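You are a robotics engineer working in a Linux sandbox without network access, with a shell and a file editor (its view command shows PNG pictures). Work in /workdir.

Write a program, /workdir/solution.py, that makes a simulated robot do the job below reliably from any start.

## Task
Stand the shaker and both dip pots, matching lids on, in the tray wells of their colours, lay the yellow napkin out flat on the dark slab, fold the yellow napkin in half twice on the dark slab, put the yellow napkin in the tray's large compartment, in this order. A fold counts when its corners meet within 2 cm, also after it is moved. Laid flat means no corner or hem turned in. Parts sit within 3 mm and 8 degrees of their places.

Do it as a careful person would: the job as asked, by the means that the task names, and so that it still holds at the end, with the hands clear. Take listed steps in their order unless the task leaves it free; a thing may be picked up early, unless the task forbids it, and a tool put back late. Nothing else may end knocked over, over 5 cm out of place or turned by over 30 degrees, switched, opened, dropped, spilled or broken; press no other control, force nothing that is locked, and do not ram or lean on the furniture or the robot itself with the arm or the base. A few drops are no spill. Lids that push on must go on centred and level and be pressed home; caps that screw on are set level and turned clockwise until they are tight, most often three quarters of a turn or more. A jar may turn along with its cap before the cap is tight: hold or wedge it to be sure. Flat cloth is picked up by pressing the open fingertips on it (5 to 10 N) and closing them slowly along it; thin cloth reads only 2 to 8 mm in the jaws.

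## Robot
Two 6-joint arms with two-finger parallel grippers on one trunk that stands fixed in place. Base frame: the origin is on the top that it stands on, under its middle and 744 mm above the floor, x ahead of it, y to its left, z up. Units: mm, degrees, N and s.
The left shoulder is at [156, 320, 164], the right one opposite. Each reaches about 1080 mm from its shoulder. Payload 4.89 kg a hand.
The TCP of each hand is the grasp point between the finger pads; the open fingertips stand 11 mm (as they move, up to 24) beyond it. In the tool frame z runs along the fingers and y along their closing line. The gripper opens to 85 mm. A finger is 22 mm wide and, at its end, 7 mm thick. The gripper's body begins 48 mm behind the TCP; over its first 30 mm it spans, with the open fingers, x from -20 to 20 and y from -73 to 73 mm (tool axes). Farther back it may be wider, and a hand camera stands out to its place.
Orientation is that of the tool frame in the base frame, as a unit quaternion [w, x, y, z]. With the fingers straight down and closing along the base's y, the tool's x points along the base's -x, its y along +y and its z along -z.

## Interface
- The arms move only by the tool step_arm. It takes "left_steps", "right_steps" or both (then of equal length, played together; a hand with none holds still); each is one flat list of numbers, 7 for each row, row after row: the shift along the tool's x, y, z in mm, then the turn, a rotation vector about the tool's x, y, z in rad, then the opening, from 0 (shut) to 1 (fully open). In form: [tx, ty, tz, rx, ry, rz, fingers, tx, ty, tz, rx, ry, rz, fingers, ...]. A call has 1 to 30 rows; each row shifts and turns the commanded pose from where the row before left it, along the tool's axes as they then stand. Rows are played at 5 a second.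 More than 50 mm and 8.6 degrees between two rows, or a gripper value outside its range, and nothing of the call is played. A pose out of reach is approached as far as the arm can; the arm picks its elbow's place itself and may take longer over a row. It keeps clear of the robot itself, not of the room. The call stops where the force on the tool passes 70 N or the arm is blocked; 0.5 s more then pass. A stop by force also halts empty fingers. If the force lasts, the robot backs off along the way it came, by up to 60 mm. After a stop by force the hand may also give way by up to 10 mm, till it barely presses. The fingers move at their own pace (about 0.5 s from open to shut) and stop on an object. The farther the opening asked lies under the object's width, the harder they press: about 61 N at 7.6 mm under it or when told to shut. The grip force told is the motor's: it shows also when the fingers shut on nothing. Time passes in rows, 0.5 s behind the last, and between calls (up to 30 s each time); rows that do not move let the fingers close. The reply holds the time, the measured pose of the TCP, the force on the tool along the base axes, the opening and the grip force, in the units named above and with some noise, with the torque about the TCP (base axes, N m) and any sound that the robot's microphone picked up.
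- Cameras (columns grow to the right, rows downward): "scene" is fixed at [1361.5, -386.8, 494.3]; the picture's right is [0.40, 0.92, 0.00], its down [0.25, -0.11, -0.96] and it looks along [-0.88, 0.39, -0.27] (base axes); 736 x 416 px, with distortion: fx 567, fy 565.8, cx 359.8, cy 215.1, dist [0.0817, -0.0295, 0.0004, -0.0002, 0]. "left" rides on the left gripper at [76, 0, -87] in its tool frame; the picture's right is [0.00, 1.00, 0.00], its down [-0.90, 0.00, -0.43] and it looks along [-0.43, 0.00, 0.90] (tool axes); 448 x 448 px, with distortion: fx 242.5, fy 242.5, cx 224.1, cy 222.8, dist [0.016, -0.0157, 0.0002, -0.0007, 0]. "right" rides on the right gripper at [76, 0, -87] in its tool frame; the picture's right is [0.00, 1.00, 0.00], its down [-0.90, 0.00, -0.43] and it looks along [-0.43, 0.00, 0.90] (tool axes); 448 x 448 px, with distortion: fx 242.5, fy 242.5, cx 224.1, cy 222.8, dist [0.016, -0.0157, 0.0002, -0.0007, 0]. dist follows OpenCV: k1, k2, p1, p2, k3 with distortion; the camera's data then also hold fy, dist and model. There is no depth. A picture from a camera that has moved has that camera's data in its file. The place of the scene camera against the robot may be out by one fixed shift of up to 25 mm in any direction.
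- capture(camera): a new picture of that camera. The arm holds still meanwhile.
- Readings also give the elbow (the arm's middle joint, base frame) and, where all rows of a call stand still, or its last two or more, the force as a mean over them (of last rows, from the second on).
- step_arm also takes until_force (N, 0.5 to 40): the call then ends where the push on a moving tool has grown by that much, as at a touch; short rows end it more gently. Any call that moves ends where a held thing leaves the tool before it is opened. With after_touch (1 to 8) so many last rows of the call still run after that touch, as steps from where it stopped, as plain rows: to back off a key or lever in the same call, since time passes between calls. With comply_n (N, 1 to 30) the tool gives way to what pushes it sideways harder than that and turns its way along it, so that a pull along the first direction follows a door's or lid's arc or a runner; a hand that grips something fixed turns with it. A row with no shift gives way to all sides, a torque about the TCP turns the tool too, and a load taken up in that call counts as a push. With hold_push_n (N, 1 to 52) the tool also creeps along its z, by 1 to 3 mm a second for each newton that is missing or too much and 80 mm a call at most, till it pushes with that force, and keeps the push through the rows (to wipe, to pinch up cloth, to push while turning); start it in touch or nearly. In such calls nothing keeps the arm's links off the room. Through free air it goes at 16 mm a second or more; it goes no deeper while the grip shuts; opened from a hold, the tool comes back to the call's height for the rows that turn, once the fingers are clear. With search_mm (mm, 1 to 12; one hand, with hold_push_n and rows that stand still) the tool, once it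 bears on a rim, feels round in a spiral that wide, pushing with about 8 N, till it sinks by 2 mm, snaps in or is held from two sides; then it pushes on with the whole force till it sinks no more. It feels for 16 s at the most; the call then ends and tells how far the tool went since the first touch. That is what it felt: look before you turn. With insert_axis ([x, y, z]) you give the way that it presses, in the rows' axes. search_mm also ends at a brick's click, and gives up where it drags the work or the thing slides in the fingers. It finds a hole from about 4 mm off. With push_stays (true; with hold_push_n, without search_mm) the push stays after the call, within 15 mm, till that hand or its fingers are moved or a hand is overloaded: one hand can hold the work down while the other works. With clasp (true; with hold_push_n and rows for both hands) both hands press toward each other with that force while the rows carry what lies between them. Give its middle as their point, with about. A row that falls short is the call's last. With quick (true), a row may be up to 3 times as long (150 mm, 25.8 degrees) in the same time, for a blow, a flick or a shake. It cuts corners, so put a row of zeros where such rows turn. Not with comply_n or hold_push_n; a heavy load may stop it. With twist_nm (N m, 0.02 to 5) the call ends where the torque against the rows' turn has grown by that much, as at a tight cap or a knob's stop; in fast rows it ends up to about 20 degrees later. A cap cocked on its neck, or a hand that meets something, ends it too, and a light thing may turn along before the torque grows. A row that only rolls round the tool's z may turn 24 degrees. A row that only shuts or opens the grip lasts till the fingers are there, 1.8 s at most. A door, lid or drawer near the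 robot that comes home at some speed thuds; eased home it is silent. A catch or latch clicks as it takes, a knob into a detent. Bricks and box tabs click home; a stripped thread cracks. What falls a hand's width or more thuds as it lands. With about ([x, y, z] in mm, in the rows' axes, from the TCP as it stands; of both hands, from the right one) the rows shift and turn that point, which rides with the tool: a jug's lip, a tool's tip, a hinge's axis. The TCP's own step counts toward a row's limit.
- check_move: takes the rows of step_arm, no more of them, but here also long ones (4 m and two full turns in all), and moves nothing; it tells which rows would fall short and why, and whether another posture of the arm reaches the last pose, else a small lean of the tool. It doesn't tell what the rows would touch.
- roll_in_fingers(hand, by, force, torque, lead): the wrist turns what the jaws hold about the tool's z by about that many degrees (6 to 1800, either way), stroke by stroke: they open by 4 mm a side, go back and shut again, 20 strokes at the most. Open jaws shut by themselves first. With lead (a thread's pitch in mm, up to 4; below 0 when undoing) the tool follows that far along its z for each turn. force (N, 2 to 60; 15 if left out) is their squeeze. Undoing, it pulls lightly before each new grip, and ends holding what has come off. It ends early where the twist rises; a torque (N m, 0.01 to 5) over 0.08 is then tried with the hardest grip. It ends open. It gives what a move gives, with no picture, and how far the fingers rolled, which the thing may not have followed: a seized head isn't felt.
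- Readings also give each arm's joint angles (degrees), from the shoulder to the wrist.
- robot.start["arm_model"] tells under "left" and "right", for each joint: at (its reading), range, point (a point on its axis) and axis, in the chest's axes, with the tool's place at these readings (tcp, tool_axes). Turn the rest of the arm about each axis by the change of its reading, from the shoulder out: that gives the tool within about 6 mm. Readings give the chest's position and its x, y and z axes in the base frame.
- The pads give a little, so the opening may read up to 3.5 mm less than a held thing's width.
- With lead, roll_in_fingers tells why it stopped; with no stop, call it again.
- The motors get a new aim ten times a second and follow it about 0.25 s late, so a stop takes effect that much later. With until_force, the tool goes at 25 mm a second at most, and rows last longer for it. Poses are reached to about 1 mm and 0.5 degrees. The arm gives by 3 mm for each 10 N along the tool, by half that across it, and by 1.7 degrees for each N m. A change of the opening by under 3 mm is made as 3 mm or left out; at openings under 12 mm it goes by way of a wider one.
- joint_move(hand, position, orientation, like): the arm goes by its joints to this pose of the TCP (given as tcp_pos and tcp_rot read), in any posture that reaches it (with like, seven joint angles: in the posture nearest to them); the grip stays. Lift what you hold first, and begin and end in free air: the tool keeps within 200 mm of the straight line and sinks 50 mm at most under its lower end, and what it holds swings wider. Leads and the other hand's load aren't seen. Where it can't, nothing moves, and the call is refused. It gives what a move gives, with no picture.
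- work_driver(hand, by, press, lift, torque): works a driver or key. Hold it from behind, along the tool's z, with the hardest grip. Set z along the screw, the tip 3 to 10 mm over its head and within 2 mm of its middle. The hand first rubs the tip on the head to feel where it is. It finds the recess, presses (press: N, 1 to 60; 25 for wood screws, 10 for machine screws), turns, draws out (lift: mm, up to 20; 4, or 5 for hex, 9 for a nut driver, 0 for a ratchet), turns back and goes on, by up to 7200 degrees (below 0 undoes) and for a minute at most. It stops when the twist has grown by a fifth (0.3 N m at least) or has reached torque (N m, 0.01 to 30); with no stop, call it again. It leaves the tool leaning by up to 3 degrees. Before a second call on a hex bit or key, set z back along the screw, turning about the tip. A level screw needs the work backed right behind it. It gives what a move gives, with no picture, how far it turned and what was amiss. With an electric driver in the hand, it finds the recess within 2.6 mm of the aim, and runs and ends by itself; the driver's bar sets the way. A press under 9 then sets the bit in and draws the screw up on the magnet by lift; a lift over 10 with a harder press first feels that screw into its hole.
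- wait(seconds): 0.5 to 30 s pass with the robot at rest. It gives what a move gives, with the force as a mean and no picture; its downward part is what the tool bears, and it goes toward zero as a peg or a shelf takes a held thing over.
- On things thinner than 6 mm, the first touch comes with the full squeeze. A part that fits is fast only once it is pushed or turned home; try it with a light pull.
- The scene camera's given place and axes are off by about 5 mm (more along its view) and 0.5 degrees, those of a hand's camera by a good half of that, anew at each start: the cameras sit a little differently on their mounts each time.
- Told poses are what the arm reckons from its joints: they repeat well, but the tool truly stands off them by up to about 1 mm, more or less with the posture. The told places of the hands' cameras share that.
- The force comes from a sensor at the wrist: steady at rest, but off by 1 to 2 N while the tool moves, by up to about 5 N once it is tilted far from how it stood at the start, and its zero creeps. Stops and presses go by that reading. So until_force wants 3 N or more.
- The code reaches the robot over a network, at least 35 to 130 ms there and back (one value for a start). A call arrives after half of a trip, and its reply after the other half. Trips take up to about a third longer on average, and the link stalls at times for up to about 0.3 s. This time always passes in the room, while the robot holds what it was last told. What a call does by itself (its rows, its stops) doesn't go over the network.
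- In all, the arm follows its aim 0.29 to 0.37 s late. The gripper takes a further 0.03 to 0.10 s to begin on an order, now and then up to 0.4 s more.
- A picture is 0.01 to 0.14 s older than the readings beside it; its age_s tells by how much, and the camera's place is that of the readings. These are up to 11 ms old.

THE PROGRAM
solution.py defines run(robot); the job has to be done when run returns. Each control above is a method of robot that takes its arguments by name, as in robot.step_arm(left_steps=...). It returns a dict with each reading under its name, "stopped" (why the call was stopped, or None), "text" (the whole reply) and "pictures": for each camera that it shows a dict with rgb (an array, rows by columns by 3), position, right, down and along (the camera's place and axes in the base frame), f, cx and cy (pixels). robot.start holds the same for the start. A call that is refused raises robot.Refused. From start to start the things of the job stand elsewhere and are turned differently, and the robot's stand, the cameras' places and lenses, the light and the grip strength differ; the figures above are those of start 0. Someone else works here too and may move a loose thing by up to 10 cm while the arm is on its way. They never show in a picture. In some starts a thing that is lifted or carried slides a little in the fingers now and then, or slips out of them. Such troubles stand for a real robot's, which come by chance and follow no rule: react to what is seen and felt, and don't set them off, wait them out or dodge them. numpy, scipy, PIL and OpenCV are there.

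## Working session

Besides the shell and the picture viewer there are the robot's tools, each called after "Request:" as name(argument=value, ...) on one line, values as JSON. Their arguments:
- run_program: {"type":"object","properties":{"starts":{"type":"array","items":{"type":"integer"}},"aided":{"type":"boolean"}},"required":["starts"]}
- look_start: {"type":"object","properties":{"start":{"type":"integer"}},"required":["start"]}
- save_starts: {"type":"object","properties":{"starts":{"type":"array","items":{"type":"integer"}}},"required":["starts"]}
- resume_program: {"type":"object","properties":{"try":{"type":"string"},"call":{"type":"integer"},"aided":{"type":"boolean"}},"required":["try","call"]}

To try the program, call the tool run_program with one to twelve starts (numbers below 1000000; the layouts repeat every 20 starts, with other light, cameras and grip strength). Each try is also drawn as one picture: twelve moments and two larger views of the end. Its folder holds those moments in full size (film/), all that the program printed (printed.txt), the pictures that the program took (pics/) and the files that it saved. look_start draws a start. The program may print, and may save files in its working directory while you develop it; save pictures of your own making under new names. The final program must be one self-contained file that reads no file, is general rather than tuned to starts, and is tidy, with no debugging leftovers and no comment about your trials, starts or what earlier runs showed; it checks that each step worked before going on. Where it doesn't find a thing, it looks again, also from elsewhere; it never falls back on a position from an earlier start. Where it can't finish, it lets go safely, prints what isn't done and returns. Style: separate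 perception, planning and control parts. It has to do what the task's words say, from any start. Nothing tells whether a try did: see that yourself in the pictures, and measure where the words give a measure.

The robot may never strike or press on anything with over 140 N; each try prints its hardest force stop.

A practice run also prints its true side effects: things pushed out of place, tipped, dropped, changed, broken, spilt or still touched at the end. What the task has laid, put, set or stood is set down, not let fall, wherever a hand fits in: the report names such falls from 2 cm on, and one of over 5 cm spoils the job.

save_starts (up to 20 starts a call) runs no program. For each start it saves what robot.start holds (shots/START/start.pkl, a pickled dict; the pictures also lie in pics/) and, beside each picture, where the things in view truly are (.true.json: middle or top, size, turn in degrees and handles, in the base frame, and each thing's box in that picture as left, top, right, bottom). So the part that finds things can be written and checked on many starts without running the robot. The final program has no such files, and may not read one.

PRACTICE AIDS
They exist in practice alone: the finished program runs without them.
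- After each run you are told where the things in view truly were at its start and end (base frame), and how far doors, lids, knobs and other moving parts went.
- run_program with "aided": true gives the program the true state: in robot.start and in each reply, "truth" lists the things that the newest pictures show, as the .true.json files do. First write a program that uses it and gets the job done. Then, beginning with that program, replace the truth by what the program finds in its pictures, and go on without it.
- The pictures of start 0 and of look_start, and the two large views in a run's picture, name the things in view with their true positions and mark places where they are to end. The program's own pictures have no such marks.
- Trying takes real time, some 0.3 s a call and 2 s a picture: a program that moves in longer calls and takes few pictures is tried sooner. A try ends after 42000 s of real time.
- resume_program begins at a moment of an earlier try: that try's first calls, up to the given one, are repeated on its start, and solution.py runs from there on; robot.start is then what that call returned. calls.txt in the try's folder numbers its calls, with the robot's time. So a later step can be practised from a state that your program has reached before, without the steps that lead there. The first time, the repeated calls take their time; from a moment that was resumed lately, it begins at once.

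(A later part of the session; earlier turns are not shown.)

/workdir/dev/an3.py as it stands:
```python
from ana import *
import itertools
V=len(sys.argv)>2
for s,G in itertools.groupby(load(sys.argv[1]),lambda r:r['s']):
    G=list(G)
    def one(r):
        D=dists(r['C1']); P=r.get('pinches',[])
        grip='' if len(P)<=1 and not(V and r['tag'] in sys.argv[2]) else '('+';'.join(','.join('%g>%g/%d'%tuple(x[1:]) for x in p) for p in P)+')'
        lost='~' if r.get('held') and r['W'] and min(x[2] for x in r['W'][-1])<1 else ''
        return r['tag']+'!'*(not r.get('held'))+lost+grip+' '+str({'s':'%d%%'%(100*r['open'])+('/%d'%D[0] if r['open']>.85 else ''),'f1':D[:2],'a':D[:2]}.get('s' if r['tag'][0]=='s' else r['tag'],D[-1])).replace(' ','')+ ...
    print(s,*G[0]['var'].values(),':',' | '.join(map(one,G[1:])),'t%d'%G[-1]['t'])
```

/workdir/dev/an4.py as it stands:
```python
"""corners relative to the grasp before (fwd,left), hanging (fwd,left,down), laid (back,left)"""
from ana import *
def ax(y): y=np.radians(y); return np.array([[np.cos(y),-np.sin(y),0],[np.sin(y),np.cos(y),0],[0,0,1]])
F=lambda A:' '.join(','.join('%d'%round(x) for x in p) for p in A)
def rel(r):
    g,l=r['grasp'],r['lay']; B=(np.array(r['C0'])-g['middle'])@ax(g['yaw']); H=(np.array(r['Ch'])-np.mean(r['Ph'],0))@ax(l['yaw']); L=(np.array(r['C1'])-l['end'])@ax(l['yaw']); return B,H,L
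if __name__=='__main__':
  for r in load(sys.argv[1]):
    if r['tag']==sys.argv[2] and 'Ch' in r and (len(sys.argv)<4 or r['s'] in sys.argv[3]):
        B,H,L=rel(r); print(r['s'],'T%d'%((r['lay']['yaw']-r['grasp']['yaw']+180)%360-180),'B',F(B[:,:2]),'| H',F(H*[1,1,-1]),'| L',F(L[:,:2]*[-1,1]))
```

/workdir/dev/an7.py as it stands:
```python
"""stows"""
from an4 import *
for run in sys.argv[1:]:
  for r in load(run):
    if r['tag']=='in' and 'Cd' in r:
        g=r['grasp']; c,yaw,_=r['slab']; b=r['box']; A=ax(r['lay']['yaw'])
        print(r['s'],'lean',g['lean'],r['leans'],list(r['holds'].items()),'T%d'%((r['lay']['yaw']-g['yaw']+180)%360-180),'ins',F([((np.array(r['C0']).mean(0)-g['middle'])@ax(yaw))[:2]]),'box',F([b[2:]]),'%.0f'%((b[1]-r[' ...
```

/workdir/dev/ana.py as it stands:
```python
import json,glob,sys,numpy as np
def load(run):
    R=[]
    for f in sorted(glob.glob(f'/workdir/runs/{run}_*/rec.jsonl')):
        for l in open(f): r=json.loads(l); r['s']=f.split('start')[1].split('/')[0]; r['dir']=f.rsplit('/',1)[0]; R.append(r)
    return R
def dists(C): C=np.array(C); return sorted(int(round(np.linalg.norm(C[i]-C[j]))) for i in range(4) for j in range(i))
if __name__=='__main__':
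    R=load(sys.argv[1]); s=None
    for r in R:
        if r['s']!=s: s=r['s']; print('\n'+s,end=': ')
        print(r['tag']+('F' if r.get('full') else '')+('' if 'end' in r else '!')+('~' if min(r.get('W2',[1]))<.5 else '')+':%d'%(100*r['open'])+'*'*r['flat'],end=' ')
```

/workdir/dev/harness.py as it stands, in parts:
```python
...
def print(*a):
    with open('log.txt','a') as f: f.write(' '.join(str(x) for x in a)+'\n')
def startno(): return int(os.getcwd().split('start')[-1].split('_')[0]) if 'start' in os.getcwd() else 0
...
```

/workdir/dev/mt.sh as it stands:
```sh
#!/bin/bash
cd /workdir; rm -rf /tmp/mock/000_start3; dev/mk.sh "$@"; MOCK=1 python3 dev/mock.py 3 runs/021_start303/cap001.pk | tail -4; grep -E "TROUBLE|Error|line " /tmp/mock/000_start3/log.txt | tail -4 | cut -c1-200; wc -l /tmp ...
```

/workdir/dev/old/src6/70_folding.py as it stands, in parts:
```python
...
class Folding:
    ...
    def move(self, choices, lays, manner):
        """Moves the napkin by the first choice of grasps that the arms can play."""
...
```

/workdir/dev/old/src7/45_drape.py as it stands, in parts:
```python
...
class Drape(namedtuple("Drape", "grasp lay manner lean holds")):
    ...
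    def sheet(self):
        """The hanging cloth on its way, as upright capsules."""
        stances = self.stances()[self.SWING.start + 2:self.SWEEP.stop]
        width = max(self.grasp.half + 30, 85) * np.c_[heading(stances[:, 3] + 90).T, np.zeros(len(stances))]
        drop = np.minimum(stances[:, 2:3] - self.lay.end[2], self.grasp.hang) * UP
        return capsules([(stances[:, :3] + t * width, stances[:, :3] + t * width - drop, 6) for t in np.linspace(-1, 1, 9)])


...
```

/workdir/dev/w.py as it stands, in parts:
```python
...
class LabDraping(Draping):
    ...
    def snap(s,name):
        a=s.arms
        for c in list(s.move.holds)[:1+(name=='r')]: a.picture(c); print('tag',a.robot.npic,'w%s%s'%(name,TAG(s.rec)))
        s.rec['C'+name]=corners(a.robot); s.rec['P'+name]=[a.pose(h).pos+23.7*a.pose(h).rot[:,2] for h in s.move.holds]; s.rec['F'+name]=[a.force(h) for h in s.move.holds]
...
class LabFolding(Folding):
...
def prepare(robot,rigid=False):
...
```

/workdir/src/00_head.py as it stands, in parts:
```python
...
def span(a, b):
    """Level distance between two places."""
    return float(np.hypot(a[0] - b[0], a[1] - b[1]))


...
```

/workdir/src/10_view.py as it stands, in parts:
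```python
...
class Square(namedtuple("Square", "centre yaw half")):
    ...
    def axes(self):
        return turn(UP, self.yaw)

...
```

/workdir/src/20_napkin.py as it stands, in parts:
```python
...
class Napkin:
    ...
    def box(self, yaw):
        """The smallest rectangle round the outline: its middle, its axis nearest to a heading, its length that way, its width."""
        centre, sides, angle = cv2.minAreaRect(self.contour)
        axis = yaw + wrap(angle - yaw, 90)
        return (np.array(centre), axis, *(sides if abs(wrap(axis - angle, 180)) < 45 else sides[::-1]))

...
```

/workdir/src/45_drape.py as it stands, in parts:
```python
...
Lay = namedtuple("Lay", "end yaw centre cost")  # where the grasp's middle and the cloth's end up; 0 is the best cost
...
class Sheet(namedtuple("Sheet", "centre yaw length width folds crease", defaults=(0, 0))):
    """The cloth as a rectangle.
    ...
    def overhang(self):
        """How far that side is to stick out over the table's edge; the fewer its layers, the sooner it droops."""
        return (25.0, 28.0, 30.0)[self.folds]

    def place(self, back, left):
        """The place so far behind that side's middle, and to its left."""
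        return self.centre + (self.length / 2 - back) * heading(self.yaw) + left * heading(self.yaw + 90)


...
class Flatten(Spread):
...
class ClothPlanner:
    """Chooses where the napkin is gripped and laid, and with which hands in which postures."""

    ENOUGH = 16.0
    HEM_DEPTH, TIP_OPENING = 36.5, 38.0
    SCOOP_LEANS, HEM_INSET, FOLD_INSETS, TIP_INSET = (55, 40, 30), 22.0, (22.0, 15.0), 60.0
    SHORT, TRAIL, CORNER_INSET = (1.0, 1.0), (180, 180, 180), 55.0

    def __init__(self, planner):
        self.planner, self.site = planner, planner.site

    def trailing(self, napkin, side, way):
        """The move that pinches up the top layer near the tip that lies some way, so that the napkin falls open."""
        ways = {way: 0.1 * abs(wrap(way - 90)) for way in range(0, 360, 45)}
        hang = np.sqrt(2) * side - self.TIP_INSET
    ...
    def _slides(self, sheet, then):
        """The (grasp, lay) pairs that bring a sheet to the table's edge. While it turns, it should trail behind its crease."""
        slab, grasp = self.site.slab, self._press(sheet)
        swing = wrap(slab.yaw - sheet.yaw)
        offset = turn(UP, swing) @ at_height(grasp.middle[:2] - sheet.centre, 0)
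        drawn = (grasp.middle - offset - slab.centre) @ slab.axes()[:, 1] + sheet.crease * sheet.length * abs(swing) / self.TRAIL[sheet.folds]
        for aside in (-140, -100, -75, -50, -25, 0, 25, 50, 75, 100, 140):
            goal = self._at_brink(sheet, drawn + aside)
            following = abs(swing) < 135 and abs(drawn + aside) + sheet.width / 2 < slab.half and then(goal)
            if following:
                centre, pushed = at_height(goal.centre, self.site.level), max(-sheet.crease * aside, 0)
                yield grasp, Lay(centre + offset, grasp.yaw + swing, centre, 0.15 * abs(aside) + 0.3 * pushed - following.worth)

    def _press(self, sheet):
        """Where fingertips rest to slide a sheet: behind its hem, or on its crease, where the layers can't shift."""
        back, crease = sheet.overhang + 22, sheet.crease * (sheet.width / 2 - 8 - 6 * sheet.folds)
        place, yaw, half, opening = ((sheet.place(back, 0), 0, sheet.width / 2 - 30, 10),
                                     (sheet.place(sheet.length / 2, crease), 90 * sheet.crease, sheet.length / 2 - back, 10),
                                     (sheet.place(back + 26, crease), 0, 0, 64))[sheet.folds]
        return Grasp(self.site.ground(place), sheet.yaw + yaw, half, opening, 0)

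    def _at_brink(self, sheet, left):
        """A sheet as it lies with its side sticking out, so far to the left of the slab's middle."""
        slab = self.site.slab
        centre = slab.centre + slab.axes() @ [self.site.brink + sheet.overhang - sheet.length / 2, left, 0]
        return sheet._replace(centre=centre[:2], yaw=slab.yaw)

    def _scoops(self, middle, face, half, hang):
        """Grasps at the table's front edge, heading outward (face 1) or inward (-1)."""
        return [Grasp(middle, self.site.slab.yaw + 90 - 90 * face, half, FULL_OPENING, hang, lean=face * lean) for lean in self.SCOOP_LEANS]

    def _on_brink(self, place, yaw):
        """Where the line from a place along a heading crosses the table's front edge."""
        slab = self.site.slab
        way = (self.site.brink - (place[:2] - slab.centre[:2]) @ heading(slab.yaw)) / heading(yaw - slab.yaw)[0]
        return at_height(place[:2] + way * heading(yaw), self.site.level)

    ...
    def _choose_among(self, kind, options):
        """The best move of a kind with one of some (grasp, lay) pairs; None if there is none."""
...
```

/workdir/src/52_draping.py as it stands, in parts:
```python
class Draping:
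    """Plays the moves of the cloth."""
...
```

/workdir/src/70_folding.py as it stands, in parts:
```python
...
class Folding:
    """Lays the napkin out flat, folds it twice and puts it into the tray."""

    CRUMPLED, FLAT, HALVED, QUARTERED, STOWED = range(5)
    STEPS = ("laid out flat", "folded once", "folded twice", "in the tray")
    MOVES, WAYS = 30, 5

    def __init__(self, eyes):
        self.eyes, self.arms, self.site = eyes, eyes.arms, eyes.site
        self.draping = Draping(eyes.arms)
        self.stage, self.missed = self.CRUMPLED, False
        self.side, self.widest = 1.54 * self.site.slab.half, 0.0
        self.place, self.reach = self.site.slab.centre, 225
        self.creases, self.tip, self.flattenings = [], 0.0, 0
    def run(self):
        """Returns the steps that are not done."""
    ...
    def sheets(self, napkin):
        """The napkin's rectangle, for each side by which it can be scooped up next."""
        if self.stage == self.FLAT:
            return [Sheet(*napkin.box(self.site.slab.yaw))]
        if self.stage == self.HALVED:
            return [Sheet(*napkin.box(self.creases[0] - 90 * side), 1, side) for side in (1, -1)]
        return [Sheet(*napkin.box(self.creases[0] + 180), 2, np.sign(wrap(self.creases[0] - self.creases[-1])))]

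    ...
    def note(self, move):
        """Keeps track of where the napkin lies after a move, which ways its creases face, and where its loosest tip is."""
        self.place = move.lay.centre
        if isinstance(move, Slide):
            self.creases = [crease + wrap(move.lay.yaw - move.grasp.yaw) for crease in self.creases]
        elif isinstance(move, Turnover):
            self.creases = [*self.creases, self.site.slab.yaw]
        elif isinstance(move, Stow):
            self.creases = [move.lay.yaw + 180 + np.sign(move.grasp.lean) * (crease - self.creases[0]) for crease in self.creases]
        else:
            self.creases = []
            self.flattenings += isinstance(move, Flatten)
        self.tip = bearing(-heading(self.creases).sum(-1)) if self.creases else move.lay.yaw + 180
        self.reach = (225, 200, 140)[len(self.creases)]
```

```bash
cd /workdir && mkdir -p dev/old/src11 && cp src/* dev/old/src11/ && python3 - <<'E'
import sys; sys.path.insert(0,'dev'); from ed import *
f='src/45_drape.py'
sub(f,"abs(drawn + aside) + sheet.width / 2 < slab.half and then(goal)","abs(drawn + aside) + sheet.width / 2 < slab.half and then(self._at_brink(ample, drawn + aside))")
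sub(f,"        slab, grasp = self.site.slab, self._press(sheet)\n","        slab, grasp, ample = self.site.slab, self._press(sheet), sheet._replace(length=sheet.length + 10 * (sheet.folds == 1))\n")
sub(f,"""(sheet.place(back + 26, crease), 0, 0, 64))[sheet.folds]""","""(sheet.place(back + 26, crease), 0, 0, 64) if sheet.crease else (sheet.place(self.CREASE_INSET, 0), 90, 0, 64))[sheet.folds]""")
sub(f,"SHORT, TRAIL, CORNER_INSET = (1.0, 1.0), (180, 180, 180), 55.0","SHORT, TRAIL, CORNER_INSET, CREASE_INSET = (1.0, 1.0), (180, 180, 180), 48.0, 38.0")
sub(f,"return (25.0, 28.0, 30.0)[self.folds]","return (25.0, 28.0, 30.0 if self.crease else 26.0)[self.folds]")
f='src/70_folding.py'
sub(f,"[move.lay.yaw + 180 + np.sign(move.grasp.lean) * (crease - self.creases[0]) for","[move.lay.yaw + np.sign(move.grasp.lean) * (crease - self.site.slab.yaw) for")
sub(f,"        return [Sheet(*napkin.box(self.creases[0] + 180)","        if self.BY_CREASE:\n            return [Sheet(*napkin.box(self.creases[-1]), 2)]\n        return [Sheet(*napkin.box(self.creases[0] + 180)")
sub(f,"MOVES, WAYS = 30, 5","MOVES, WAYS, BY_CREASE = 30, 5, True")
E
cat > dev/e43.py <<'E'
real_stowing=ClothPlanner.stowing
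class D43(LabDraping):
    def secure(s,hands):
        Draping.secure(s,hands)
        if isinstance(s.move,Stow): s.snap('h')
class F43(LabFolding):
    LOOKS=24; stows=0
    def note(s,m): LabFolding.note(s,m); s.stows+=isinstance(m,Stow)
    def after(s,was,st,nap):
        if s.n>s.LOOKS or was>=3 and st<3 or s.n>12 and st<2: raise Stop
        ClothPlanner.CORNER_INSET=s.var['ci']=(48,48,40,56,48)[min(s.stows,4)]; ClothPlanner.CREASE_INSET=s.var['pi']=(38,38,50,50,38)[min(s.stows,4)]
def main(robot):
    k=startno()//20%12; eyes=prepare(robot,True); F=F43(eyes,D43); v=F.var=dict(crease=k<7,hold=k%2,brush=(60,100)[k//2%2],ci=0,pi=0)
    Folding.BY_CREASE=v['crease']; Draping.HOLD=v['hold']; Flatten.BRUSH=v['brush']
    def stowing(self,sheet):
        if F.stows>=4: return real_stowing(self,sheet)
        sl=self.site.slab; hang=sheet.length-sheet.overhang; aside=sheet.crease*(self.CORNER_INSET-sheet.width/2); middle=self._on_brink(sheet.place(0,aside),sheet.yaw); face=(1,-1)[(F.stows+k)%2]
        cs=[sl.centre+sl.axes()@[50,y,0] for y in (80,-80)]
        return self._choose_among(Stow,[(g,Lay(c+sl.axes()@[hang-sheet.length/2,face*aside,0],sl.yaw,c,-.03*span(c,middle))) for g in self._scoops(middle,face,0,hang) for c in cs])
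    ClothPlanner.stowing=stowing
    try: print('left',F.run())
    except Stop: pass
E
dev/mt.sh dev/w.py dev/e43.py; grep '^>' /tmp/mock/000_start3/log.txt | cut -d' ' -f2 | tr '\n' ' '
```

```text
mock done 3 633
18 /tmp/mock/000_start3/rec.jsonl
s s sl sh sm f1 a f2 b in b in b in b in b in 
```

Request:
run_program(starts=[1680,1716,1727,1748,1763,1794,1819,1824,1846,1870,1893,1917], aided=true)

```text
start 1680: the program ran to its end; ended at 1006 s after 531 calls; force stops 10, the hardest at 90 N; side effects: none; picture: runs/035_start1680/film.png
truly, at the start (base frame, mm): bamboo tasting tray middle [371.0, 497.0, 5.0], turned -59.0 degrees; salsa pot middle [-82.0, -144.0, 16.0], turned 50.0 degrees; salsa pot lid middle [80.0, -99.0, 8.0], turned -134.0 degrees; guacamole pot middle [105.0, -299.0, 16.0], turned -128.0 degrees; guacamole pot lid middle [194.0, -242.0, 8.0], turned -53.0 degrees; pepper shaker middle [-87.0, 60.0, 24.0], turned -142.0 degrees; yellow napkin middle [242.0, 128.0, 1.0], its own corners [[304.0, 209.0, -3.0], [441.0, 174.0, -4.0], [328.0, 133.0, -2.0], [105.0, 13.0, -3.0]], 43% lying open; dark slab top [222.0, 125.0, -4.0], turned -122.0 degrees; tray's large compartment top [335.0, 476.0, 1.0], turned -59.0 degrees
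truly, at the end (base frame, mm): bamboo tasting tray middle [371.0, 497.0, 5.0], turned -59.0 degrees; salsa pot middle [429.0, 618.0, 21.0], turned 20.0 degrees; salsa pot lid middle [430.0, 617.0, 47.0], turned -14.0 degrees; guacamole pot middle [504.0, 490.0, 21.0], turned 81.0 degrees; guacamole pot lid middle [503.0, 489.0, 47.0], turned -63.0 degrees; pepper shaker middle [-87.0, 60.0, 24.0], turned -142.0 degrees; yellow napkin middle [338.0, 65.0, -2.0], its own corners [[369.0, -132.0, -12.0], [531.0, 139.0, -30.0], [440.0, 107.0, -3.0], [152.0, -14.0, 14.0]], 66% lying open; dark slab top [222.0, 125.0, -4.0], turned -122.0 degrees; tray's large compartment top [335.0, 476.0, 1.0], turned -59.0 degrees

start 1716: the program ran to its end; ended at 1037 s after 490 calls; force stops 0; side effects: none; picture: runs/035_start1716/film.png
truly, at the start (base frame, mm): bamboo tasting tray middle [216.0, 193.0, 7.0], turned -89.0 degrees; salsa pot middle [224.0, -494.0, 19.0], turned 10.0 degrees; salsa pot lid middle [-4.0, -259.0, 11.0], turned 55.0 degrees; guacamole pot middle [274.0, -637.0, 19.0], turned -171.0 degrees; guacamole pot lid middle [379.0, -445.0, 11.0], turned -37.0 degrees; pepper shaker middle [208.0, -389.0, 28.0], turned -48.0 degrees; yellow napkin middle [255.0, -134.0, 2.0], its own corners [[266.0, -33.0, -2.0], [401.0, 8.0, -3.0], [326.0, -85.0, -1.0], [198.0, -305.0, -2.0]], 43% lying open; dark slab top [261.0, -138.0, -3.0], turned -93.0 degrees; tray's large compartment top [169.0, 193.0, 3.0], turned -89.0 degrees; wooden rolling pin middle [-54.0, -961.0, 177.0], turned -85.0 degrees
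truly, at the end (base frame, mm): bamboo tasting tray middle [216.0, 194.0, 7.0], turned -89.0 degrees; salsa pot middle [337.0, 277.0, 25.0], turned -80.0 degrees; salsa pot lid middle [336.0, 277.0, 54.0], turned -18.0 degrees; guacamole pot middle [340.0, 114.0, 25.0], turned -167.0 degrees; guacamole pot lid middle [340.0, 113.0, 54.0], turned -21.0 degrees; pepper shaker middle [338.0, 194.0, 34.0], turned -109.0 degrees; yellow napkin middle [164.0, 193.0, 7.0], its own corners [[92.0, 276.0, 6.0], [93.0, 277.0, 6.0], [80.0, 258.0, 3.0], [94.0, 274.0, 8.0]], 26% lying open; dark slab top [261.0, -138.0, -3.0], turned -93.0 degrees; tray's large compartment top [169.0, 193.0, 3.0], turned -89.0 degrees

start 1727: the program ran to its end; ended at 986 s after 483 calls; force stops 0; side effects: none; picture: runs/035_start1727/film.png
truly, at the start (base frame, mm): bamboo tasting tray middle [310.0, 315.0, 2.0], turned 177.0 degrees; salsa pot middle [309.0, -326.0, 13.0], turned 110.0 degrees; salsa pot lid middle [560.0, -298.0, 5.0], turned -119.0 degrees; guacamole pot middle [473.0, -299.0, 13.0], turned 88.0 degrees; guacamole pot lid middle [182.0, -310.0, 5.0], turned -81.0 degrees; pepper shaker middle [450.0, -438.0, 21.0], turned -66.0 degrees; yellow napkin middle [313.0, -40.0, -2.0], its own corners [[306.0, 61.0, -7.0], [433.0, 124.0, -7.0], [375.0, 20.0, -5.0], [283.0, -219.0, -6.0]], 44% lying open; dark slab top [324.0, -70.0, -8.0], turned -88.0 degrees; tray's large compartment top [313.0, 358.0, -2.0], turned 177.0 degrees; wooden rolling pin middle [91.0, -920.0, 171.0], turned -80.0 degrees
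truly, at the end (base frame, mm): bamboo tasting tray middle [311.0, 314.0, 2.0], turned 177.0 degrees; salsa pot middle [380.0, 196.0, 18.0], turned 80.0 degrees; salsa pot lid middle [380.0, 195.0, 45.0], turned -120.0 degrees; guacamole pot middle [229.0, 206.0, 18.0], turned -21.0 degrees; guacamole pot lid middle [228.0, 205.0, 45.0], turned -162.0 degrees; pepper shaker middle [305.0, 201.0, 27.0], turned -146.0 degrees; yellow napkin middle [314.0, 360.0, 0.0], its own corners [[225.0, 285.0, -2.0], [267.0, 318.0, -2.0], [231.0, 294.0, 1.0], [229.0, 294.0, 0.0]], 27% lying open; dark slab top [324.0, -70.0, -8.0], turned -88.0 degrees; tray's large compartment top [313.0, 358.0, -2.0], turned 177.0 degrees

start 1748: the program ran to its end; ended at 1448 s after 746 calls; force stops 0; side effects: none; picture: runs/035_start1748/film.png
truly, at the start (base frame, mm): bamboo tasting tray middle [325.0, 463.0, 6.0], turned 74.0 degrees; salsa pot middle [343.0, -161.0, 17.0], turned 150.0 degrees; salsa pot lid middle [449.0, -137.0, 9.0], turned -31.0 degrees; guacamole pot middle [418.0, -297.0, 17.0], turned -87.0 degrees; guacamole pot lid middle [231.0, -295.0, 9.0], turned 124.0 degrees; pepper shaker middle [242.0, -121.0, 26.0], turned -90.0 degrees; yellow napkin middle [215.0, 146.0, 1.0], its own corners [[201.0, 247.0, -3.0], [324.0, 317.0, -4.0], [272.0, 211.0, -2.0], [199.0, -32.0, -3.0]], 43% lying open; dark slab top [298.0, 112.0, -4.0], turned -92.0 degrees; tray's large compartment top [368.0, 451.0, 2.0], turned 74.0 degrees
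truly, at the end (base frame, mm): bamboo tasting tray middle [321.0, 462.0, 6.0], turned 75.0 degrees; salsa pot middle [189.0, 417.0, 23.0], turned 164.0 degrees; salsa pot lid middle [249.0, 396.0, 22.0], turned -5.0 degrees; guacamole pot middle [225.0, 567.0, 23.0], turned -104.0 degrees; guacamole pot lid middle [227.0, 566.0, 50.0], turned 66.0 degrees; pepper shaker middle [206.0, 493.0, 32.0], turned -169.0 degrees; yellow napkin middle [365.0, 452.0, 7.0], its own corners [[450.0, 473.0, 4.0], [456.0, 474.0, 2.0], [445.0, 466.0, 2.0], [462.0, 492.0, 2.0]], 23% lying open; dark slab top [298.0, 112.0, -4.0], turned -92.0 degrees; tray's large compartment top [364.0, 451.0, 2.0], turned 75.0 degrees

start 1763: the program ran to its end; ended at 1162 s after 595 calls; force stops 0; side effects: none; picture: runs/035_start1763/film.png
truly, at the start (base frame, mm): bamboo tasting tray middle [333.0, 426.0, 7.0], turned 80.0 degrees; salsa pot middle [157.0, -191.0, 18.0], turned -175.0 degrees; salsa pot lid middle [303.0, -176.0, 10.0], turned 78.0 degrees; guacamole pot middle [440.0, -232.0, 18.0], turned -1.0 degrees; guacamole pot lid middle [411.0, -432.0, 10.0], turned 34.0 degrees; pepper shaker middle [313.0, -323.0, 28.0], turned 124.0 degrees; yellow napkin middle [249.0, 75.0, 1.0], its own corners [[246.0, 177.0, -3.0], [375.0, 234.0, -4.0], [313.0, 133.0, -1.0], [217.0, -102.0, -3.0]], 44% lying open; dark slab top [300.0, 54.0, -4.0], turned -93.0 degrees; tray's large compartment top [380.0, 419.0, 2.0], turned 80.0 degrees
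truly, at the end (base frame, mm): bamboo tasting tray middle [329.0, 428.0, 7.0], turned 80.0 degrees; salsa pot middle [191.0, 368.0, 25.0], turned 155.0 degrees; salsa pot lid middle [191.0, 368.0, 54.0], turned 88.0 degrees; guacamole pot middle [218.0, 529.0, 25.0], turned -37.0 degrees; guacamole pot lid middle [218.0, 530.0, 54.0], turned -140.0 degrees; pepper shaker middle [206.0, 448.0, 34.0], turned 73.0 degrees; yellow napkin middle [376.0, 419.0, 5.0], its own corners [[310.0, 511.0, 4.0], [311.0, 511.0, 3.0], [324.0, 514.0, 3.0], [315.0, 500.0, 3.0]], 27% lying open; dark slab top [300.0, 54.0, -4.0], turned -93.0 degrees; tray's large compartment top [375.0, 420.0, 2.0], turned 80.0 degrees

start 1794: the program ran to its end; ended at 293 s after 170 calls; force stops 0; side effects: none; picture: runs/035_start1794/film.png
truly, at the start (base frame, mm): bamboo tasting tray middle [340.0, 462.0, 9.0], turned -35.0 degrees; salsa pot middle [297.0, -421.0, 19.0], turned -149.0 degrees; salsa pot lid middle [479.0, -225.0, 12.0], turned 147.0 degrees; guacamole pot middle [411.0, -441.0, 19.0], turned 160.0 degrees; guacamole pot lid middle [418.0, -335.0, 12.0], turned -110.0 degrees; pepper shaker middle [95.0, -279.0, 27.0], turned -41.0 degrees; yellow napkin middle [295.0, 32.0, 5.0], its own corners [[286.0, 133.0, 1.0], [412.0, 200.0, 0.0], [356.0, 94.0, 2.0], [270.0, -146.0, 1.0]], 44% lying open; tray's large compartment top [316.0, 428.0, 5.0], turned -35.0 degrees
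truly, at the end (base frame, mm): bamboo tasting tray middle [341.0, 464.0, 9.0], turned -35.0 degrees; salsa pot middle [345.0, 595.0, 25.0], turned 100.0 degrees; salsa pot lid middle [343.0, 597.0, 54.0], turned 75.0 degrees; guacamole pot middle [463.0, 512.0, 25.0], turned 40.0 degrees; guacamole pot lid middle [464.0, 513.0, 50.0], turned 150.0 degrees; pepper shaker middle [404.0, 552.0, 33.0], turned 151.0 degrees; yellow napkin middle [295.0, 32.0, 5.0], its own corners [[286.0, 133.0, 1.0], [412.0, 200.0, 0.0], [356.0, 94.0, 2.0], [270.0, -146.0, 1.0]], 44% lying open; dark slab top [331.0, 31.0, -1.0], turned -96.0 degrees; tray's large compartment top [317.0, 430.0, 5.0], turned -35.0 degrees
EXC ile "solution.py", line 1270, in _on_brink
    way = (self.site.brink - (place[:2] - slab.centre[:2]) @ heading(slab.yaw)) / heading(yaw - slab.yaw)[0]
           ~~~~~~~~~~~~~~~~^~~~~~~~~~~~~~~~~~~~~~~~~~~~~~~~~~~~~~~~~~~~~~~~~~~
TypeError: unsupported operand type(s) for -: 'NoneType' and 'float'

start 1819: the program ran to its end; ended at 883 s after 437 calls; force stops 0; side effects: none; picture: runs/035_start1819/film.png
truly, at the start (base frame, mm): bamboo tasting tray middle [315.0, 385.0, 0.0], turned 7.0 degrees; salsa pot middle [20.0, -229.0, 10.0], turned -87.0 degrees; salsa pot lid middle [188.0, -298.0, 3.0], turned -177.0 degrees; guacamole pot middle [429.0, -447.0, 10.0], turned -31.0 degrees; guacamole pot lid middle [265.0, -375.0, 3.0], turned 15.0 degrees; pepper shaker middle [335.0, -255.0, 19.0], turned 108.0 degrees; yellow napkin middle [292.0, 9.0, -4.0], its own corners [[291.0, 112.0, -8.0], [421.0, 166.0, -9.0], [357.0, 67.0, -7.0], [250.0, -173.0, -8.0]], 43% lying open; dark slab top [306.0, -3.0, -10.0], turned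 -96.0 degrees; tray's large compartment top [321.0, 343.0, -4.0], turned 7.0 degrees
truly, at the end (base frame, mm): bamboo tasting tray middle [316.0, 384.0, 0.0], turned 7.0 degrees; salsa pot middle [230.0, 486.0, 16.0], turned -177.0 degrees; salsa pot lid middle [231.0, 486.0, 42.0], turned 54.0 degrees; guacamole pot middle [376.0, 504.0, 16.0], turned 179.0 degrees; guacamole pot lid middle [375.0, 504.0, 42.0], turned -95.0 degrees; pepper shaker middle [303.0, 493.0, 25.0], turned 28.0 degrees; yellow napkin middle [393.0, -48.0, -10.0], its own corners [[247.0, 135.0, -9.0], [211.0, -188.0, -9.0], [525.0, -222.0, -25.0], [567.0, 96.0, -18.0]], 97% lying open; dark slab top [306.0, -3.0, -10.0], turned -96.0 degrees; tray's large compartment top [322.0, 342.0, -4.0], turned 7.0 degrees

start 1824: the program ran to its end; ended at 674 s after 331 calls; force stops 0; side effects: none; picture: runs/035_start1824/film.png
truly, at the start (base frame, mm): bamboo tasting tray middle [379.0, 457.0, 5.0], turned 152.0 degrees; salsa pot middle [67.0, -159.0, 17.0], turned -101.0 degrees; salsa pot lid middle [173.0, -348.0, 9.0], turned -137.0 degrees; guacamole pot middle [434.0, -200.0, 17.0], turned -57.0 degrees; guacamole pot lid middle [344.0, -374.0, 9.0], turned 150.0 degrees; pepper shaker middle [221.0, -188.0, 26.0], turned -128.0 degrees; yellow napkin middle [263.0, 79.0, 1.0], its own corners [[279.0, 180.0, -4.0], [415.0, 213.0, -4.0], [336.0, 127.0, -2.0], [199.0, -89.0, -4.0]], 43% lying open; dark slab top [307.0, 65.0, -5.0], turned -96.0 degrees; tray's large compartment top [400.0, 498.0, 1.0], turned 152.0 degrees
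truly, at the end (base frame, mm): bamboo tasting tray middle [379.0, 457.0, 5.0], turned 152.0 degrees; salsa pot middle [394.0, 312.0, 23.0], turned 142.0 degrees; salsa pot lid middle [395.0, 310.0, 51.0], turned 153.0 degrees; guacamole pot middle [252.0, 386.0, 23.0], turned -118.0 degrees; guacamole pot lid middle [251.0, 385.0, 51.0], turned 100.0 degrees; pepper shaker middle [323.0, 348.0, 32.0], turned 142.0 degrees; yellow napkin middle [360.0, 128.0, 4.0], its own corners [[433.0, 51.0, -4.0], [438.0, 53.0, -4.0], [438.0, 60.0, 0.0], [441.0, 65.0, 0.0]], 23% lying open; dark slab top [307.0, 65.0, -5.0], turned -96.0 degrees; tray's large compartment top [400.0, 498.0, 1.0], turned 152.0 degrees

start 1846: the program ran to its end; ended at 939 s after 461 calls; force stops 0; side effects: none; picture: runs/035_start1846/film.png
truly, at the start (base frame, mm): bamboo tasting tray middle [334.0, 441.0, -1.0], turned 90.0 degrees; salsa pot middle [436.0, -158.0, 10.0], turned 157.0 degrees; salsa pot lid middle [182.0, -325.0, 3.0], turned -112.0 degrees; guacamole pot middle [258.0, -238.0, 10.0], turned -60.0 degrees; guacamole pot lid middle [206.0, -137.0, 3.0], turned 31.0 degrees; pepper shaker middle [453.0, -391.0, 18.0], turned 62.0 degrees; yellow napkin middle [376.0, 109.0, -4.0], its own corners [[390.0, 211.0, -9.0], [526.0, 248.0, -9.0], [449.0, 157.0, -7.0], [314.0, -60.0, -8.0]], 43% lying open; dark slab top [340.0, 89.0, -10.0], turned -96.0 degrees; tray's large compartment top [375.0, 441.0, -4.0], turned 90.0 degrees
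truly, at the end (base frame, mm): bamboo tasting tray middle [334.0, 441.0, -1.0], turned 90.0 degrees; salsa pot middle [225.0, 369.0, 15.0], turned 77.0 degrees; salsa pot lid middle [226.0, 368.0, 41.0], turned 167.0 degrees; guacamole pot middle [225.0, 514.0, 15.0], turned -78.0 degrees; guacamole pot lid middle [223.0, 514.0, 41.0], turned -49.0 degrees; pepper shaker middle [224.0, 442.0, 24.0], turned 55.0 degrees; yellow napkin middle [377.0, -7.0, -1.0], its own corners [[453.0, -81.0, -2.0], [455.0, -82.0, -9.0], [443.0, -83.0, -8.0], [446.0, -86.0, -8.0]], 20% lying open; dark slab top [340.0, 89.0, -10.0], turned -96.0 degrees; tray's large compartment top [375.0, 441.0, -4.0], turned 90.0 degrees

start 1870: the program ran to its end; ended at 986 s after 463 calls; force stops 0; side effects: none; picture: runs/035_start1870/film.png
truly, at the start (base frame, mm): bamboo tasting tray middle [306.0, 363.0, 6.0], turned -110.0 degrees; salsa pot middle [396.0, -259.0, 17.0], turned 119.0 degrees; salsa pot lid middle [184.0, -294.0, 10.0], turned 80.0 degrees; guacamole pot middle [274.0, -501.0, 17.0], turned -17.0 degrees; guacamole pot lid middle [94.0, -301.0, 10.0], turned 21.0 degrees; pepper shaker middle [197.0, -217.0, 25.0], turned -144.0 degrees; yellow napkin middle [241.0, 12.0, 2.0], its own corners [[254.0, 113.0, -2.0], [391.0, 150.0, -3.0], [313.0, 59.0, 0.0], [179.0, -157.0, -2.0]], 43% lying open; dark slab top [268.0, 3.0, -3.0], turned -99.0 degrees; tray's large compartment top [266.0, 377.0, 3.0], turned -110.0 degrees
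truly, at the end (base frame, mm): bamboo tasting tray middle [307.0, 362.0, 6.0], turned -111.0 degrees; salsa pot middle [437.0, 391.0, 23.0], turned 89.0 degrees; salsa pot lid middle [437.0, 391.0, 49.0], turned -160.0 degrees; guacamole pot middle [385.0, 254.0, 23.0], turned -67.0 degrees; guacamole pot lid middle [385.0, 253.0, 49.0], turned -139.0 degrees; pepper shaker middle [412.0, 322.0, 31.0], turned -144.0 degrees; yellow napkin middle [268.0, 376.0, 8.0], its own corners [[320.0, 282.0, 6.0], [312.0, 279.0, 13.0], [302.0, 274.0, 3.0], [315.0, 279.0, 3.0]], 26% lying open; dark slab top [268.0, 3.0, -3.0], turned -99.0 degrees; tray's large compartment top [267.0, 377.0, 3.0], turned -111.0 degrees

start 1893: the program ran to its end; ended at 882 s after 420 calls; force stops 0; side effects: none; picture: runs/035_start1893/film.png
truly, at the start (base frame, mm): bamboo tasting tray middle [364.0, 396.0, 8.0], turned -101.0 degrees; salsa pot middle [449.0, -210.0, 19.0], turned -144.0 degrees; salsa pot lid middle [438.0, -312.0, 12.0], turned 104.0 degrees; guacamole pot middle [206.0, -325.0, 19.0], turned 92.0 degrees; guacamole pot lid middle [337.0, -356.0, 12.0], turned 180.0 degrees; pepper shaker middle [298.0, -212.0, 28.0], turned -28.0 degrees; yellow napkin middle [279.0, 48.0, 4.0], its own corners [[284.0, 149.0, 0.0], [417.0, 197.0, -1.0], [347.0, 100.0, 1.0], [229.0, -126.0, 0.0]], 43% lying open; dark slab top [303.0, 20.0, -1.0], turned -93.0 degrees; tray's large compartment top [321.0, 404.0, 4.0], turned -101.0 degrees
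truly, at the end (base frame, mm): bamboo tasting tray middle [363.0, 396.0, 8.0], turned -101.0 degrees; salsa pot middle [491.0, 448.0, 25.0], turned -15.0 degrees; salsa pot lid middle [490.0, 448.0, 52.0], turned 54.0 degrees; guacamole pot middle [462.0, 298.0, 25.0], turned 41.0 degrees; guacamole pot lid middle [462.0, 298.0, 52.0], turned 129.0 degrees; pepper shaker middle [477.0, 373.0, 34.0], turned 95.0 degrees; yellow napkin middle [356.0, 87.0, 6.0], its own corners [[433.0, 16.0, 4.0], [426.0, 10.0, 1.0], [429.0, 17.0, -1.0], [421.0, 15.0, 4.0]], 22% lying open; dark slab top [303.0, 20.0, -1.0], turned -93.0 degrees; tray's large compartment top [320.0, 404.0, 4.0], turned -101.0 degrees

start 1917: the program ran to its end; ended at 981 s after 456 calls; force stops 0; side effects: none; picture: runs/035_start1917/film.png
truly, at the start (base frame, mm): bamboo tasting tray middle [309.0, 521.0, 10.0], turned -163.0 degrees; salsa pot middle [453.0, -133.0, 22.0], turned 13.0 degrees; salsa pot lid middle [322.0, -253.0, 14.0], turned -34.0 degrees; guacamole pot middle [422.0, -266.0, 22.0], turned 103.0 degrees; guacamole pot lid middle [316.0, -126.0, 14.0], turned -119.0 degrees; pepper shaker middle [215.0, -125.0, 32.0], turned 0.0 degrees; yellow napkin middle [300.0, 144.0, 5.0], its own corners [[304.0, 246.0, 1.0], [436.0, 295.0, 0.0], [368.0, 197.0, 2.0], [252.0, -30.0, 1.0]], 43% lying open; dark slab top [324.0, 117.0, 0.0], turned -93.0 degrees; tray's large compartment top [295.0, 567.0, 6.0], turned -163.0 degrees
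truly, at the end (base frame, mm): bamboo tasting tray middle [309.0, 521.0, 10.0], turned -163.0 degrees; salsa pot middle [424.0, 426.0, 29.0], turned 123.0 degrees; salsa pot lid middle [425.0, 426.0, 58.0], turned -44.0 degrees; guacamole pot middle [269.0, 378.0, 29.0], turned 16.0 degrees; guacamole pot lid middle [269.0, 377.0, 58.0], turned 11.0 degrees; pepper shaker middle [347.0, 402.0, 38.0], turned -90.0 degrees; yellow napkin middle [293.0, 564.0, 11.0], its own corners [[331.0, 663.0, 10.0], [333.0, 659.0, 18.0], [348.0, 660.0, 7.0], [344.0, 660.0, 7.0]], 26% lying open; dark slab top [324.0, 117.0, 0.0], turned -93.0 degrees; tray's large compartment top [295.0, 567.0, 6.0], turned -163.0 degrees
```

```bash
cd /workdir/dev; python3 an3.py 035 | cut -c1-420; python3 an7.py 035 | sed "s/\[('//; s/')\]//" | cut -c1-150; cd ..; for d in runs/035_*; do echo $d $(grep -E "^RIGID" $d/log.txt); grep -E "^(grey|red|green|napkin)" $d/log.txt | cut -c1-150 | uniq -c; done
```

```text
1680 True 0 60 0 0 : s 67%=0 | sl 68%=0 | sh! 68%=0 | sh! 67%=0 | sh! 67%=0 | sh! 67%=0 | sh! 67%=0 | sh! 67%=0 | sh! 67%=0 | sh! 67%=0 | sh! 65%=0 | sh! 66%=0 t1006
1716 True 1 60 0 0 : s 67%=0 | sl 66%=0 | sh 96%/315=1 | sm 96%/314=1 | f1 [11,12]=2 | a [10,13]=2 | f2 14=3 | b 14=3 | in 27=3 | b 25=3 | in 28=3 | b 28=3 | in 20=3 | b 22=3 | in 20=3 | b 20=3 | in 23=4 t1037
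1727 True 0 100 0 0 : s 67%=0 | sl 66%=0 | sh 99%/317=1 | sm 98%/320=1 | f1 [4,8]=2 | a [3,14]=2 | f2 9=3 | b 9=3 | in 6=3 | b 6=3 | in 14=3 | b 14=3 | in 15=3 | b 15=3 | in 13=3 | b 13=3 | in 53=4 t986
1748 True 1 100 0 0 : sl 43%=0 | s 67%=0 | sl 67%=0 | sh 96%/295=0 | sl 94%/299=0 | sh 96%/307=1 | sm 97%/302=1 | f1 [11,31]=2 | a [11,32]=2 | f2! 32=3 | b 32=3 | in 30=3 | b 29=3 | in 35=3 | b 36=3 | in 27=3 | b 26=3 | in 26=3 | b 27=3 | in 31=0 t1447
1763 True 0 60 0 0 : s 70%=0 | sl 69%=0 | sh 97%/317=1 | sm 96%/317=1 | f1 [8,10]=2 | a [9,10]=2 | f2! 13=3 | b 12=3 | in 11=3 | b 11=3 | in 23=3 | b 23=3 | in 21=3 | b 21=3 | in 10=3 | b 11=3 | in 17=4 t1161
1794 True 1 60 0 0 :  t293
1819 True 0 100 0 0 : s 68%=0 | sl 67%=0 | sh 96%/300=0 | sl 98%/319=0 | sh 99%/315=1 | sm 99%/317=1 | sm 99%/324=1 | sm 96%/317=1 | sm 99%/324=1 | sm 97%/317=1 | sm 99%/325=1 | sm 97%/316=1 t883
1824 False 1 100 0 0 : s 69%=0 | sl 69%=0 | sh 98%/316=1 | sm 97%/315=1 | f1 [3,8]=2 | a [4,8]=2 | f2 17=3 | b 16=3 | in 17=0 t674
1846 False 0 60 0 0 : s 67%=0 | sl 67%=0 | sh 96%/313=1 | sm 97%/316=1 | f1 [5,10]=2 | a [8,10]=2 | f2 10=3 | b 10=3 | in 12=3 | b 14=3 | in 12=0 t938
1870 False 1 60 0 0 : s 67%=0 | sl 67%=0 | sh 94%/313=1 | sm 95%/310=1 | f1 [4,10]=2 | a [6,11]=2 | f2 14=3 | b 19=3 | in 23=3 | b 18=3 | in 21=3 | b 21=3 | in 20=3 | b 20=3 | in 18=3 | b 18=3 | in 20=4 t986
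1893 False 0 100 0 0 : s 66%=0 | sl 65%=0 | sh 98%/318=1 | sm 98%/317=1 | f1 [8,12]=2 | a [8,15]=2 | f2 14=3 | b 10=3 | b 11=3 | b 13=3 | in 12=3 | b 12=3 | in 12=3 | b 12=3 | in 12=0 t881
1917 False 1 100 0 0 : s 69%=0 | sl 69%=0 | sh 95%/316=1 | sm 96%/312=1 | f1 [8,15]=2 | a [8,14]=2 | f2 17=3 | b 18=3 | in 16=3 | b 15=3 | in 15=3 | b 15=3 | in 14=3 | b 15=3 | in 16=3 | b 18=3 | in 19=4 t980
1716 lean -55 [0, 35] right', [0, -90, 0])] T-180 ins -135,72 box 166,169 -4 err 5,4 open 0.26 D 14 27
1716 lean 55 [0, 35] left', [0, 90, 0])] T0 ins -133,-79 box 166,171 -2 err 3,2 open 0.26 D 25 28
1716 lean -55 [0, 35] right', [0, -90, 0])] T-180 ins -135,-78 box 166,174 -3 err 3,2 open 0.27 D 28 20
1716 lean 55 [0, 35] left', [0, 90, 0])] T0 ins -139,75 box 165,172 -2 err 1,-2 open 0.27 D 22 20
1716 lean -55 [0, 35] right', [0, -90, -15])] T94 ins -140,75 box 165,172 -1 err -2,-3 open 0.26 D 20 23
1727 lean 55 [0, 35] left', [0, 90, 0])] T0 ins -133,-81 box 168,164 0 err -2,2 open 0.26 D 9 6
1727 lean -55 [0, 35] right', [0, -90, 0])] T-180 ins -137,-82 box 166,166 -0 err 1,4 open 0.26 D 6 14
1727 lean 55 [0, 35] left', [0, 90, 0])] T0 ins -136,79 box 168,166 0 err 0,0 open 0.27 D 14 15
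1727 lean -55 [0, 35] right', [0, -90, 0])] T-180 ins -138,80 box 169,169 -0 err -1,6 open 0.26 D 15 13
1727 lean 55 [20, 20] left', [0, -90, 15])] T-5 ins -139,-76 box 169,169 -0 err 3,5 open 0.27 D 13 53
1748 lean -55 [0, 35] right', [0, -90, 0])] T-180 ins -132,78 box 169,165 -0 err -4,2 open 0.26 D 32 30
1748 lean 55 [0, 35] left', [0, 90, 0])] T0 ins -136,-73 box 167,160 -3 err 0,1 open 0.25 D 29 35
1748 lean -55 [0, 35] right', [0, -90, 0])] T-180 ins -131,-74 box 168,155 -1 err 2,-3 open 0.24 D 36 27
1748 lean 55 [0, 35] left', [0, 90, 0])] T0 ins -132,73 box 167,154 -2 err 1,4 open 0.25 D 26 26
1748 lean -55 [0, 0] left', [0, 90, -15])] T-11 ins -135,69 box 160,157 -4 err 3,0 open 0.23 D 27 31
1763 lean 55 [0, 35] right', [0, 90, 0])] T0 ins -133,81 box 169,166 -1 err 3,0 open 0.25 D 12 11
1763 lean -55 [0, 35] left', [0, -90, 0])] T-180 ins -141,79 box 172,164 1 err 0,0 open 0.26 D 11 23
1763 lean 55 [0, 35] right', [0, 90, 0])] T0 ins -140,-78 box 172,166 1 err 2,0 open 0.26 D 23 21
1763 lean -55 [0, 35] left', [0, -90, 0])] T-180 ins -141,-80 box 167,166 2 err 1,0 open 0.26 D 21 10
1763 lean -55 [0, 35] left', [0, 90, 0])] T83 ins -138,78 box 171,169 -0 err 1,1 open 0.27 D 11 17
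1824 lean -55 [0, 35] right', [0, -90, 0])] T-180 ins 25,42 box 169,160 6 err -5,-10 open 0.23 D 16 17
1846 lean 55 [0, 35] right', [0, 90, 0])] T0 ins 22,47 box 173,164 0 err -5,2 open 0.28 D 10 12
1846 lean -55 [0, 35] right', [0, -90, -15])] T-180 ins 19,46 box 163,156 -1 err 0,-1 open 0.2 D 14 12
1870 lean -55 [0, 35] left', [0, -90, 0])] T-179 ins 23,-41 box 168,164 -3 err -3,3 open 0.26 D 19 23
1870 lean 55 [0, 35] right', [0, 90, 0])] T0 ins 19,46 box 169,164 1 err -6,0 open 0.27 D 18 21
1870 lean -55 [0, 35] left', [0, -90, 0])] T-179 ins 18,37 box 166,160 -1 err -5,-2 open 0.26 D 21 20
1870 lean 55 [0, 35] right', [0, 90, 0])] T0 ins 21,-54 box 166,161 0 err 1,-2 open 0.25 D 20 18
1870 lean -55 [0, 35] left', [0, 90, 0])] T78 ins 21,-45 box 164,167 -1 err -3,3 open 0.26 D 18 20
1893 lean 55 [0, 35] right', [0, 90, 0])] T0 ins 20,44 box 168,164 -4 err -9,6 open 0.27 D 13 12
1893 lean -55 [0, 35] left', [0, -90, 0])] T-179 ins 16,45 box 165,164 0 err -4,-1 open 0.25 D 12 12
1893 lean 55 [0, 35] right', [0, 90, 0])] T0 ins 21,-39 box 167,158 -3 err -1,-7 open 0.22 D 12 12
1917 lean -55 [0, 35] right', [0, -90, 0])] T-180 ins 20,43 box 170,170 0 err -4,0 open 0.26 D 18 16
1917 lean 55 [0, 35] left', [0, 90, 0])] T0 ins 16,-36 box 167,165 -0 err -6,-1 open 0.26 D 15 15
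1917 lean -55 [0, 35] right', [0, -90, 0])] T-180 ins 17,-33 box 170,166 -5 err -8,1 open 0.25 D 15 14
1917 lean 55 [0, 35] left', [0, 90, -15])] T0 ins 14,51 box 165,161 1 err -4,-1 open 0.26 D 15 16
1917 lean 55 [20, 20] left', [0, 90, 0])] T19 ins 13,46 box 165,160 1 err -3,1 open 0.26 D 18 19
runs/035_start1680 RIGID 742.3/z0/t0 1.3/z5/t0 2.2/z5/t0 1.4/z39/t0 1.4/z39/t0
      1 grey shaker: no arm reaches both it and its place
      1 grey shaker: the tray isn't to be seen
      3 grey shaker: no arm reaches both it and its place
      1 napkin: a move with the napkin stopped in row 10 (left hand): the force on the tool passed its limit at 81 N (the readings are from after the stop); t
      1 napkin: a move with the napkin stopped in row 10 (left hand): the force on the tool passed its limit at 89 N (the readings are from after the stop); t
      1 napkin: a move with the napkin stopped in row 9 (left hand): the force on the tool passed its limit at 89 N (the readings are from after the stop); th
      1 napkin: a move with the napkin stopped in row 9 (left hand): the force on the tool passed its limit at 90 N (the readings are from after the stop); th
      1 napkin: a move with the napkin stopped in row 10 (left hand): the force on the tool passed its limit at 86 N (the readings are from after the stop); t
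      1 napkin: a move with the napkin stopped in row 9 (left hand): the force on the tool passed its limit at 82 N (the readings are from after the stop); th
      1 napkin: a move with the napkin stopped in row 9 (left hand): the force on the tool passed its limit at 89 N (the readings are from after the stop); th
      1 napkin: a move with the napkin stopped in row 10 (left hand): the force on the tool passed its limit at 86 N (the readings are from after the stop); t
      1 napkin: a move with the napkin stopped in row 9 (left hand): the force on the tool passed its limit at 89 N (the readings are from after the stop); th
      1 napkin: a move with the napkin stopped in row 10 (left hand): the force on the tool passed its limit at 88 N (the readings are from after the stop); t
runs/035_start1716 RIGID 2.5/z6/t0 1.0/z6/t0 2.0/z6/t0 1.0/z43/t0 1.0/z43/t0
runs/035_start1727 RIGID 1.2/z6/t0 0.6/z6/t0 2.8/z6/t0 1.0/z40/t0 1.4/z40/t0
runs/035_start1748 RIGID 1.5/z6/t0 2.0/z6/t0 2.3/z6/t0 63.6/z2/t19 2.2/z41/t0
      1 red lid: the red lid isn't where it should be
      4 red lid: the fingers didn't get round it
      1 napkin: a move with the napkin fell short
runs/035_start1763 RIGID 1.7/z6/t0 1.7/z6/t0 2.2/z6/t0 0.0/z44/t0 1.0/z44/t0
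      1 green pot: a move stopped in row 1 (left hand): the held thing left the tool; the commanded pose is now the measured one
      1 green pot: the fingers didn't get round it
      1 napkin: a move with the napkin fell short
runs/035_start1794 RIGID 1.7/z6/t0 0.6/z6/t0 1.2/z6/t0 2.8/z34/t13 1.4/z39/t0
runs/035_start1819 RIGID 1.8/z6/t0 0.3/z6/t0 1.5/z6/t0 1.0/z39/t0 1.0/z39/t0
      1 red pot: the red pot isn't where it should be
runs/035_start1824 RIGID 2.0/z6/t0 2.3/z6/t0 0.9/z6/t0 2.2/z43/t0 1.4/z43/t0
runs/035_start1846 RIGID 1.4/z6/t0 1.0/z6/t0 2.0/z6/t0 1.4/z38/t0 2.0/z38/t0
      1 green pot: the fingers didn't get round it
runs/035_start1870 RIGID 1.2/z6/t0 1.3/z6/t0 0.6/z6/t0 0.0/z39/t0 1.0/z39/t0
runs/035_start1893 RIGID 0.8/z5/t0 0.5/z5/t0 1.7/z5/t0 1.0/z40/t0 0.0/z40/t0
runs/035_start1917 RIGID 1.6/z6/t0 1.1/z6/t0 1.7/z6/t0 1.0/z44/t0 1.0/z44/t0
```

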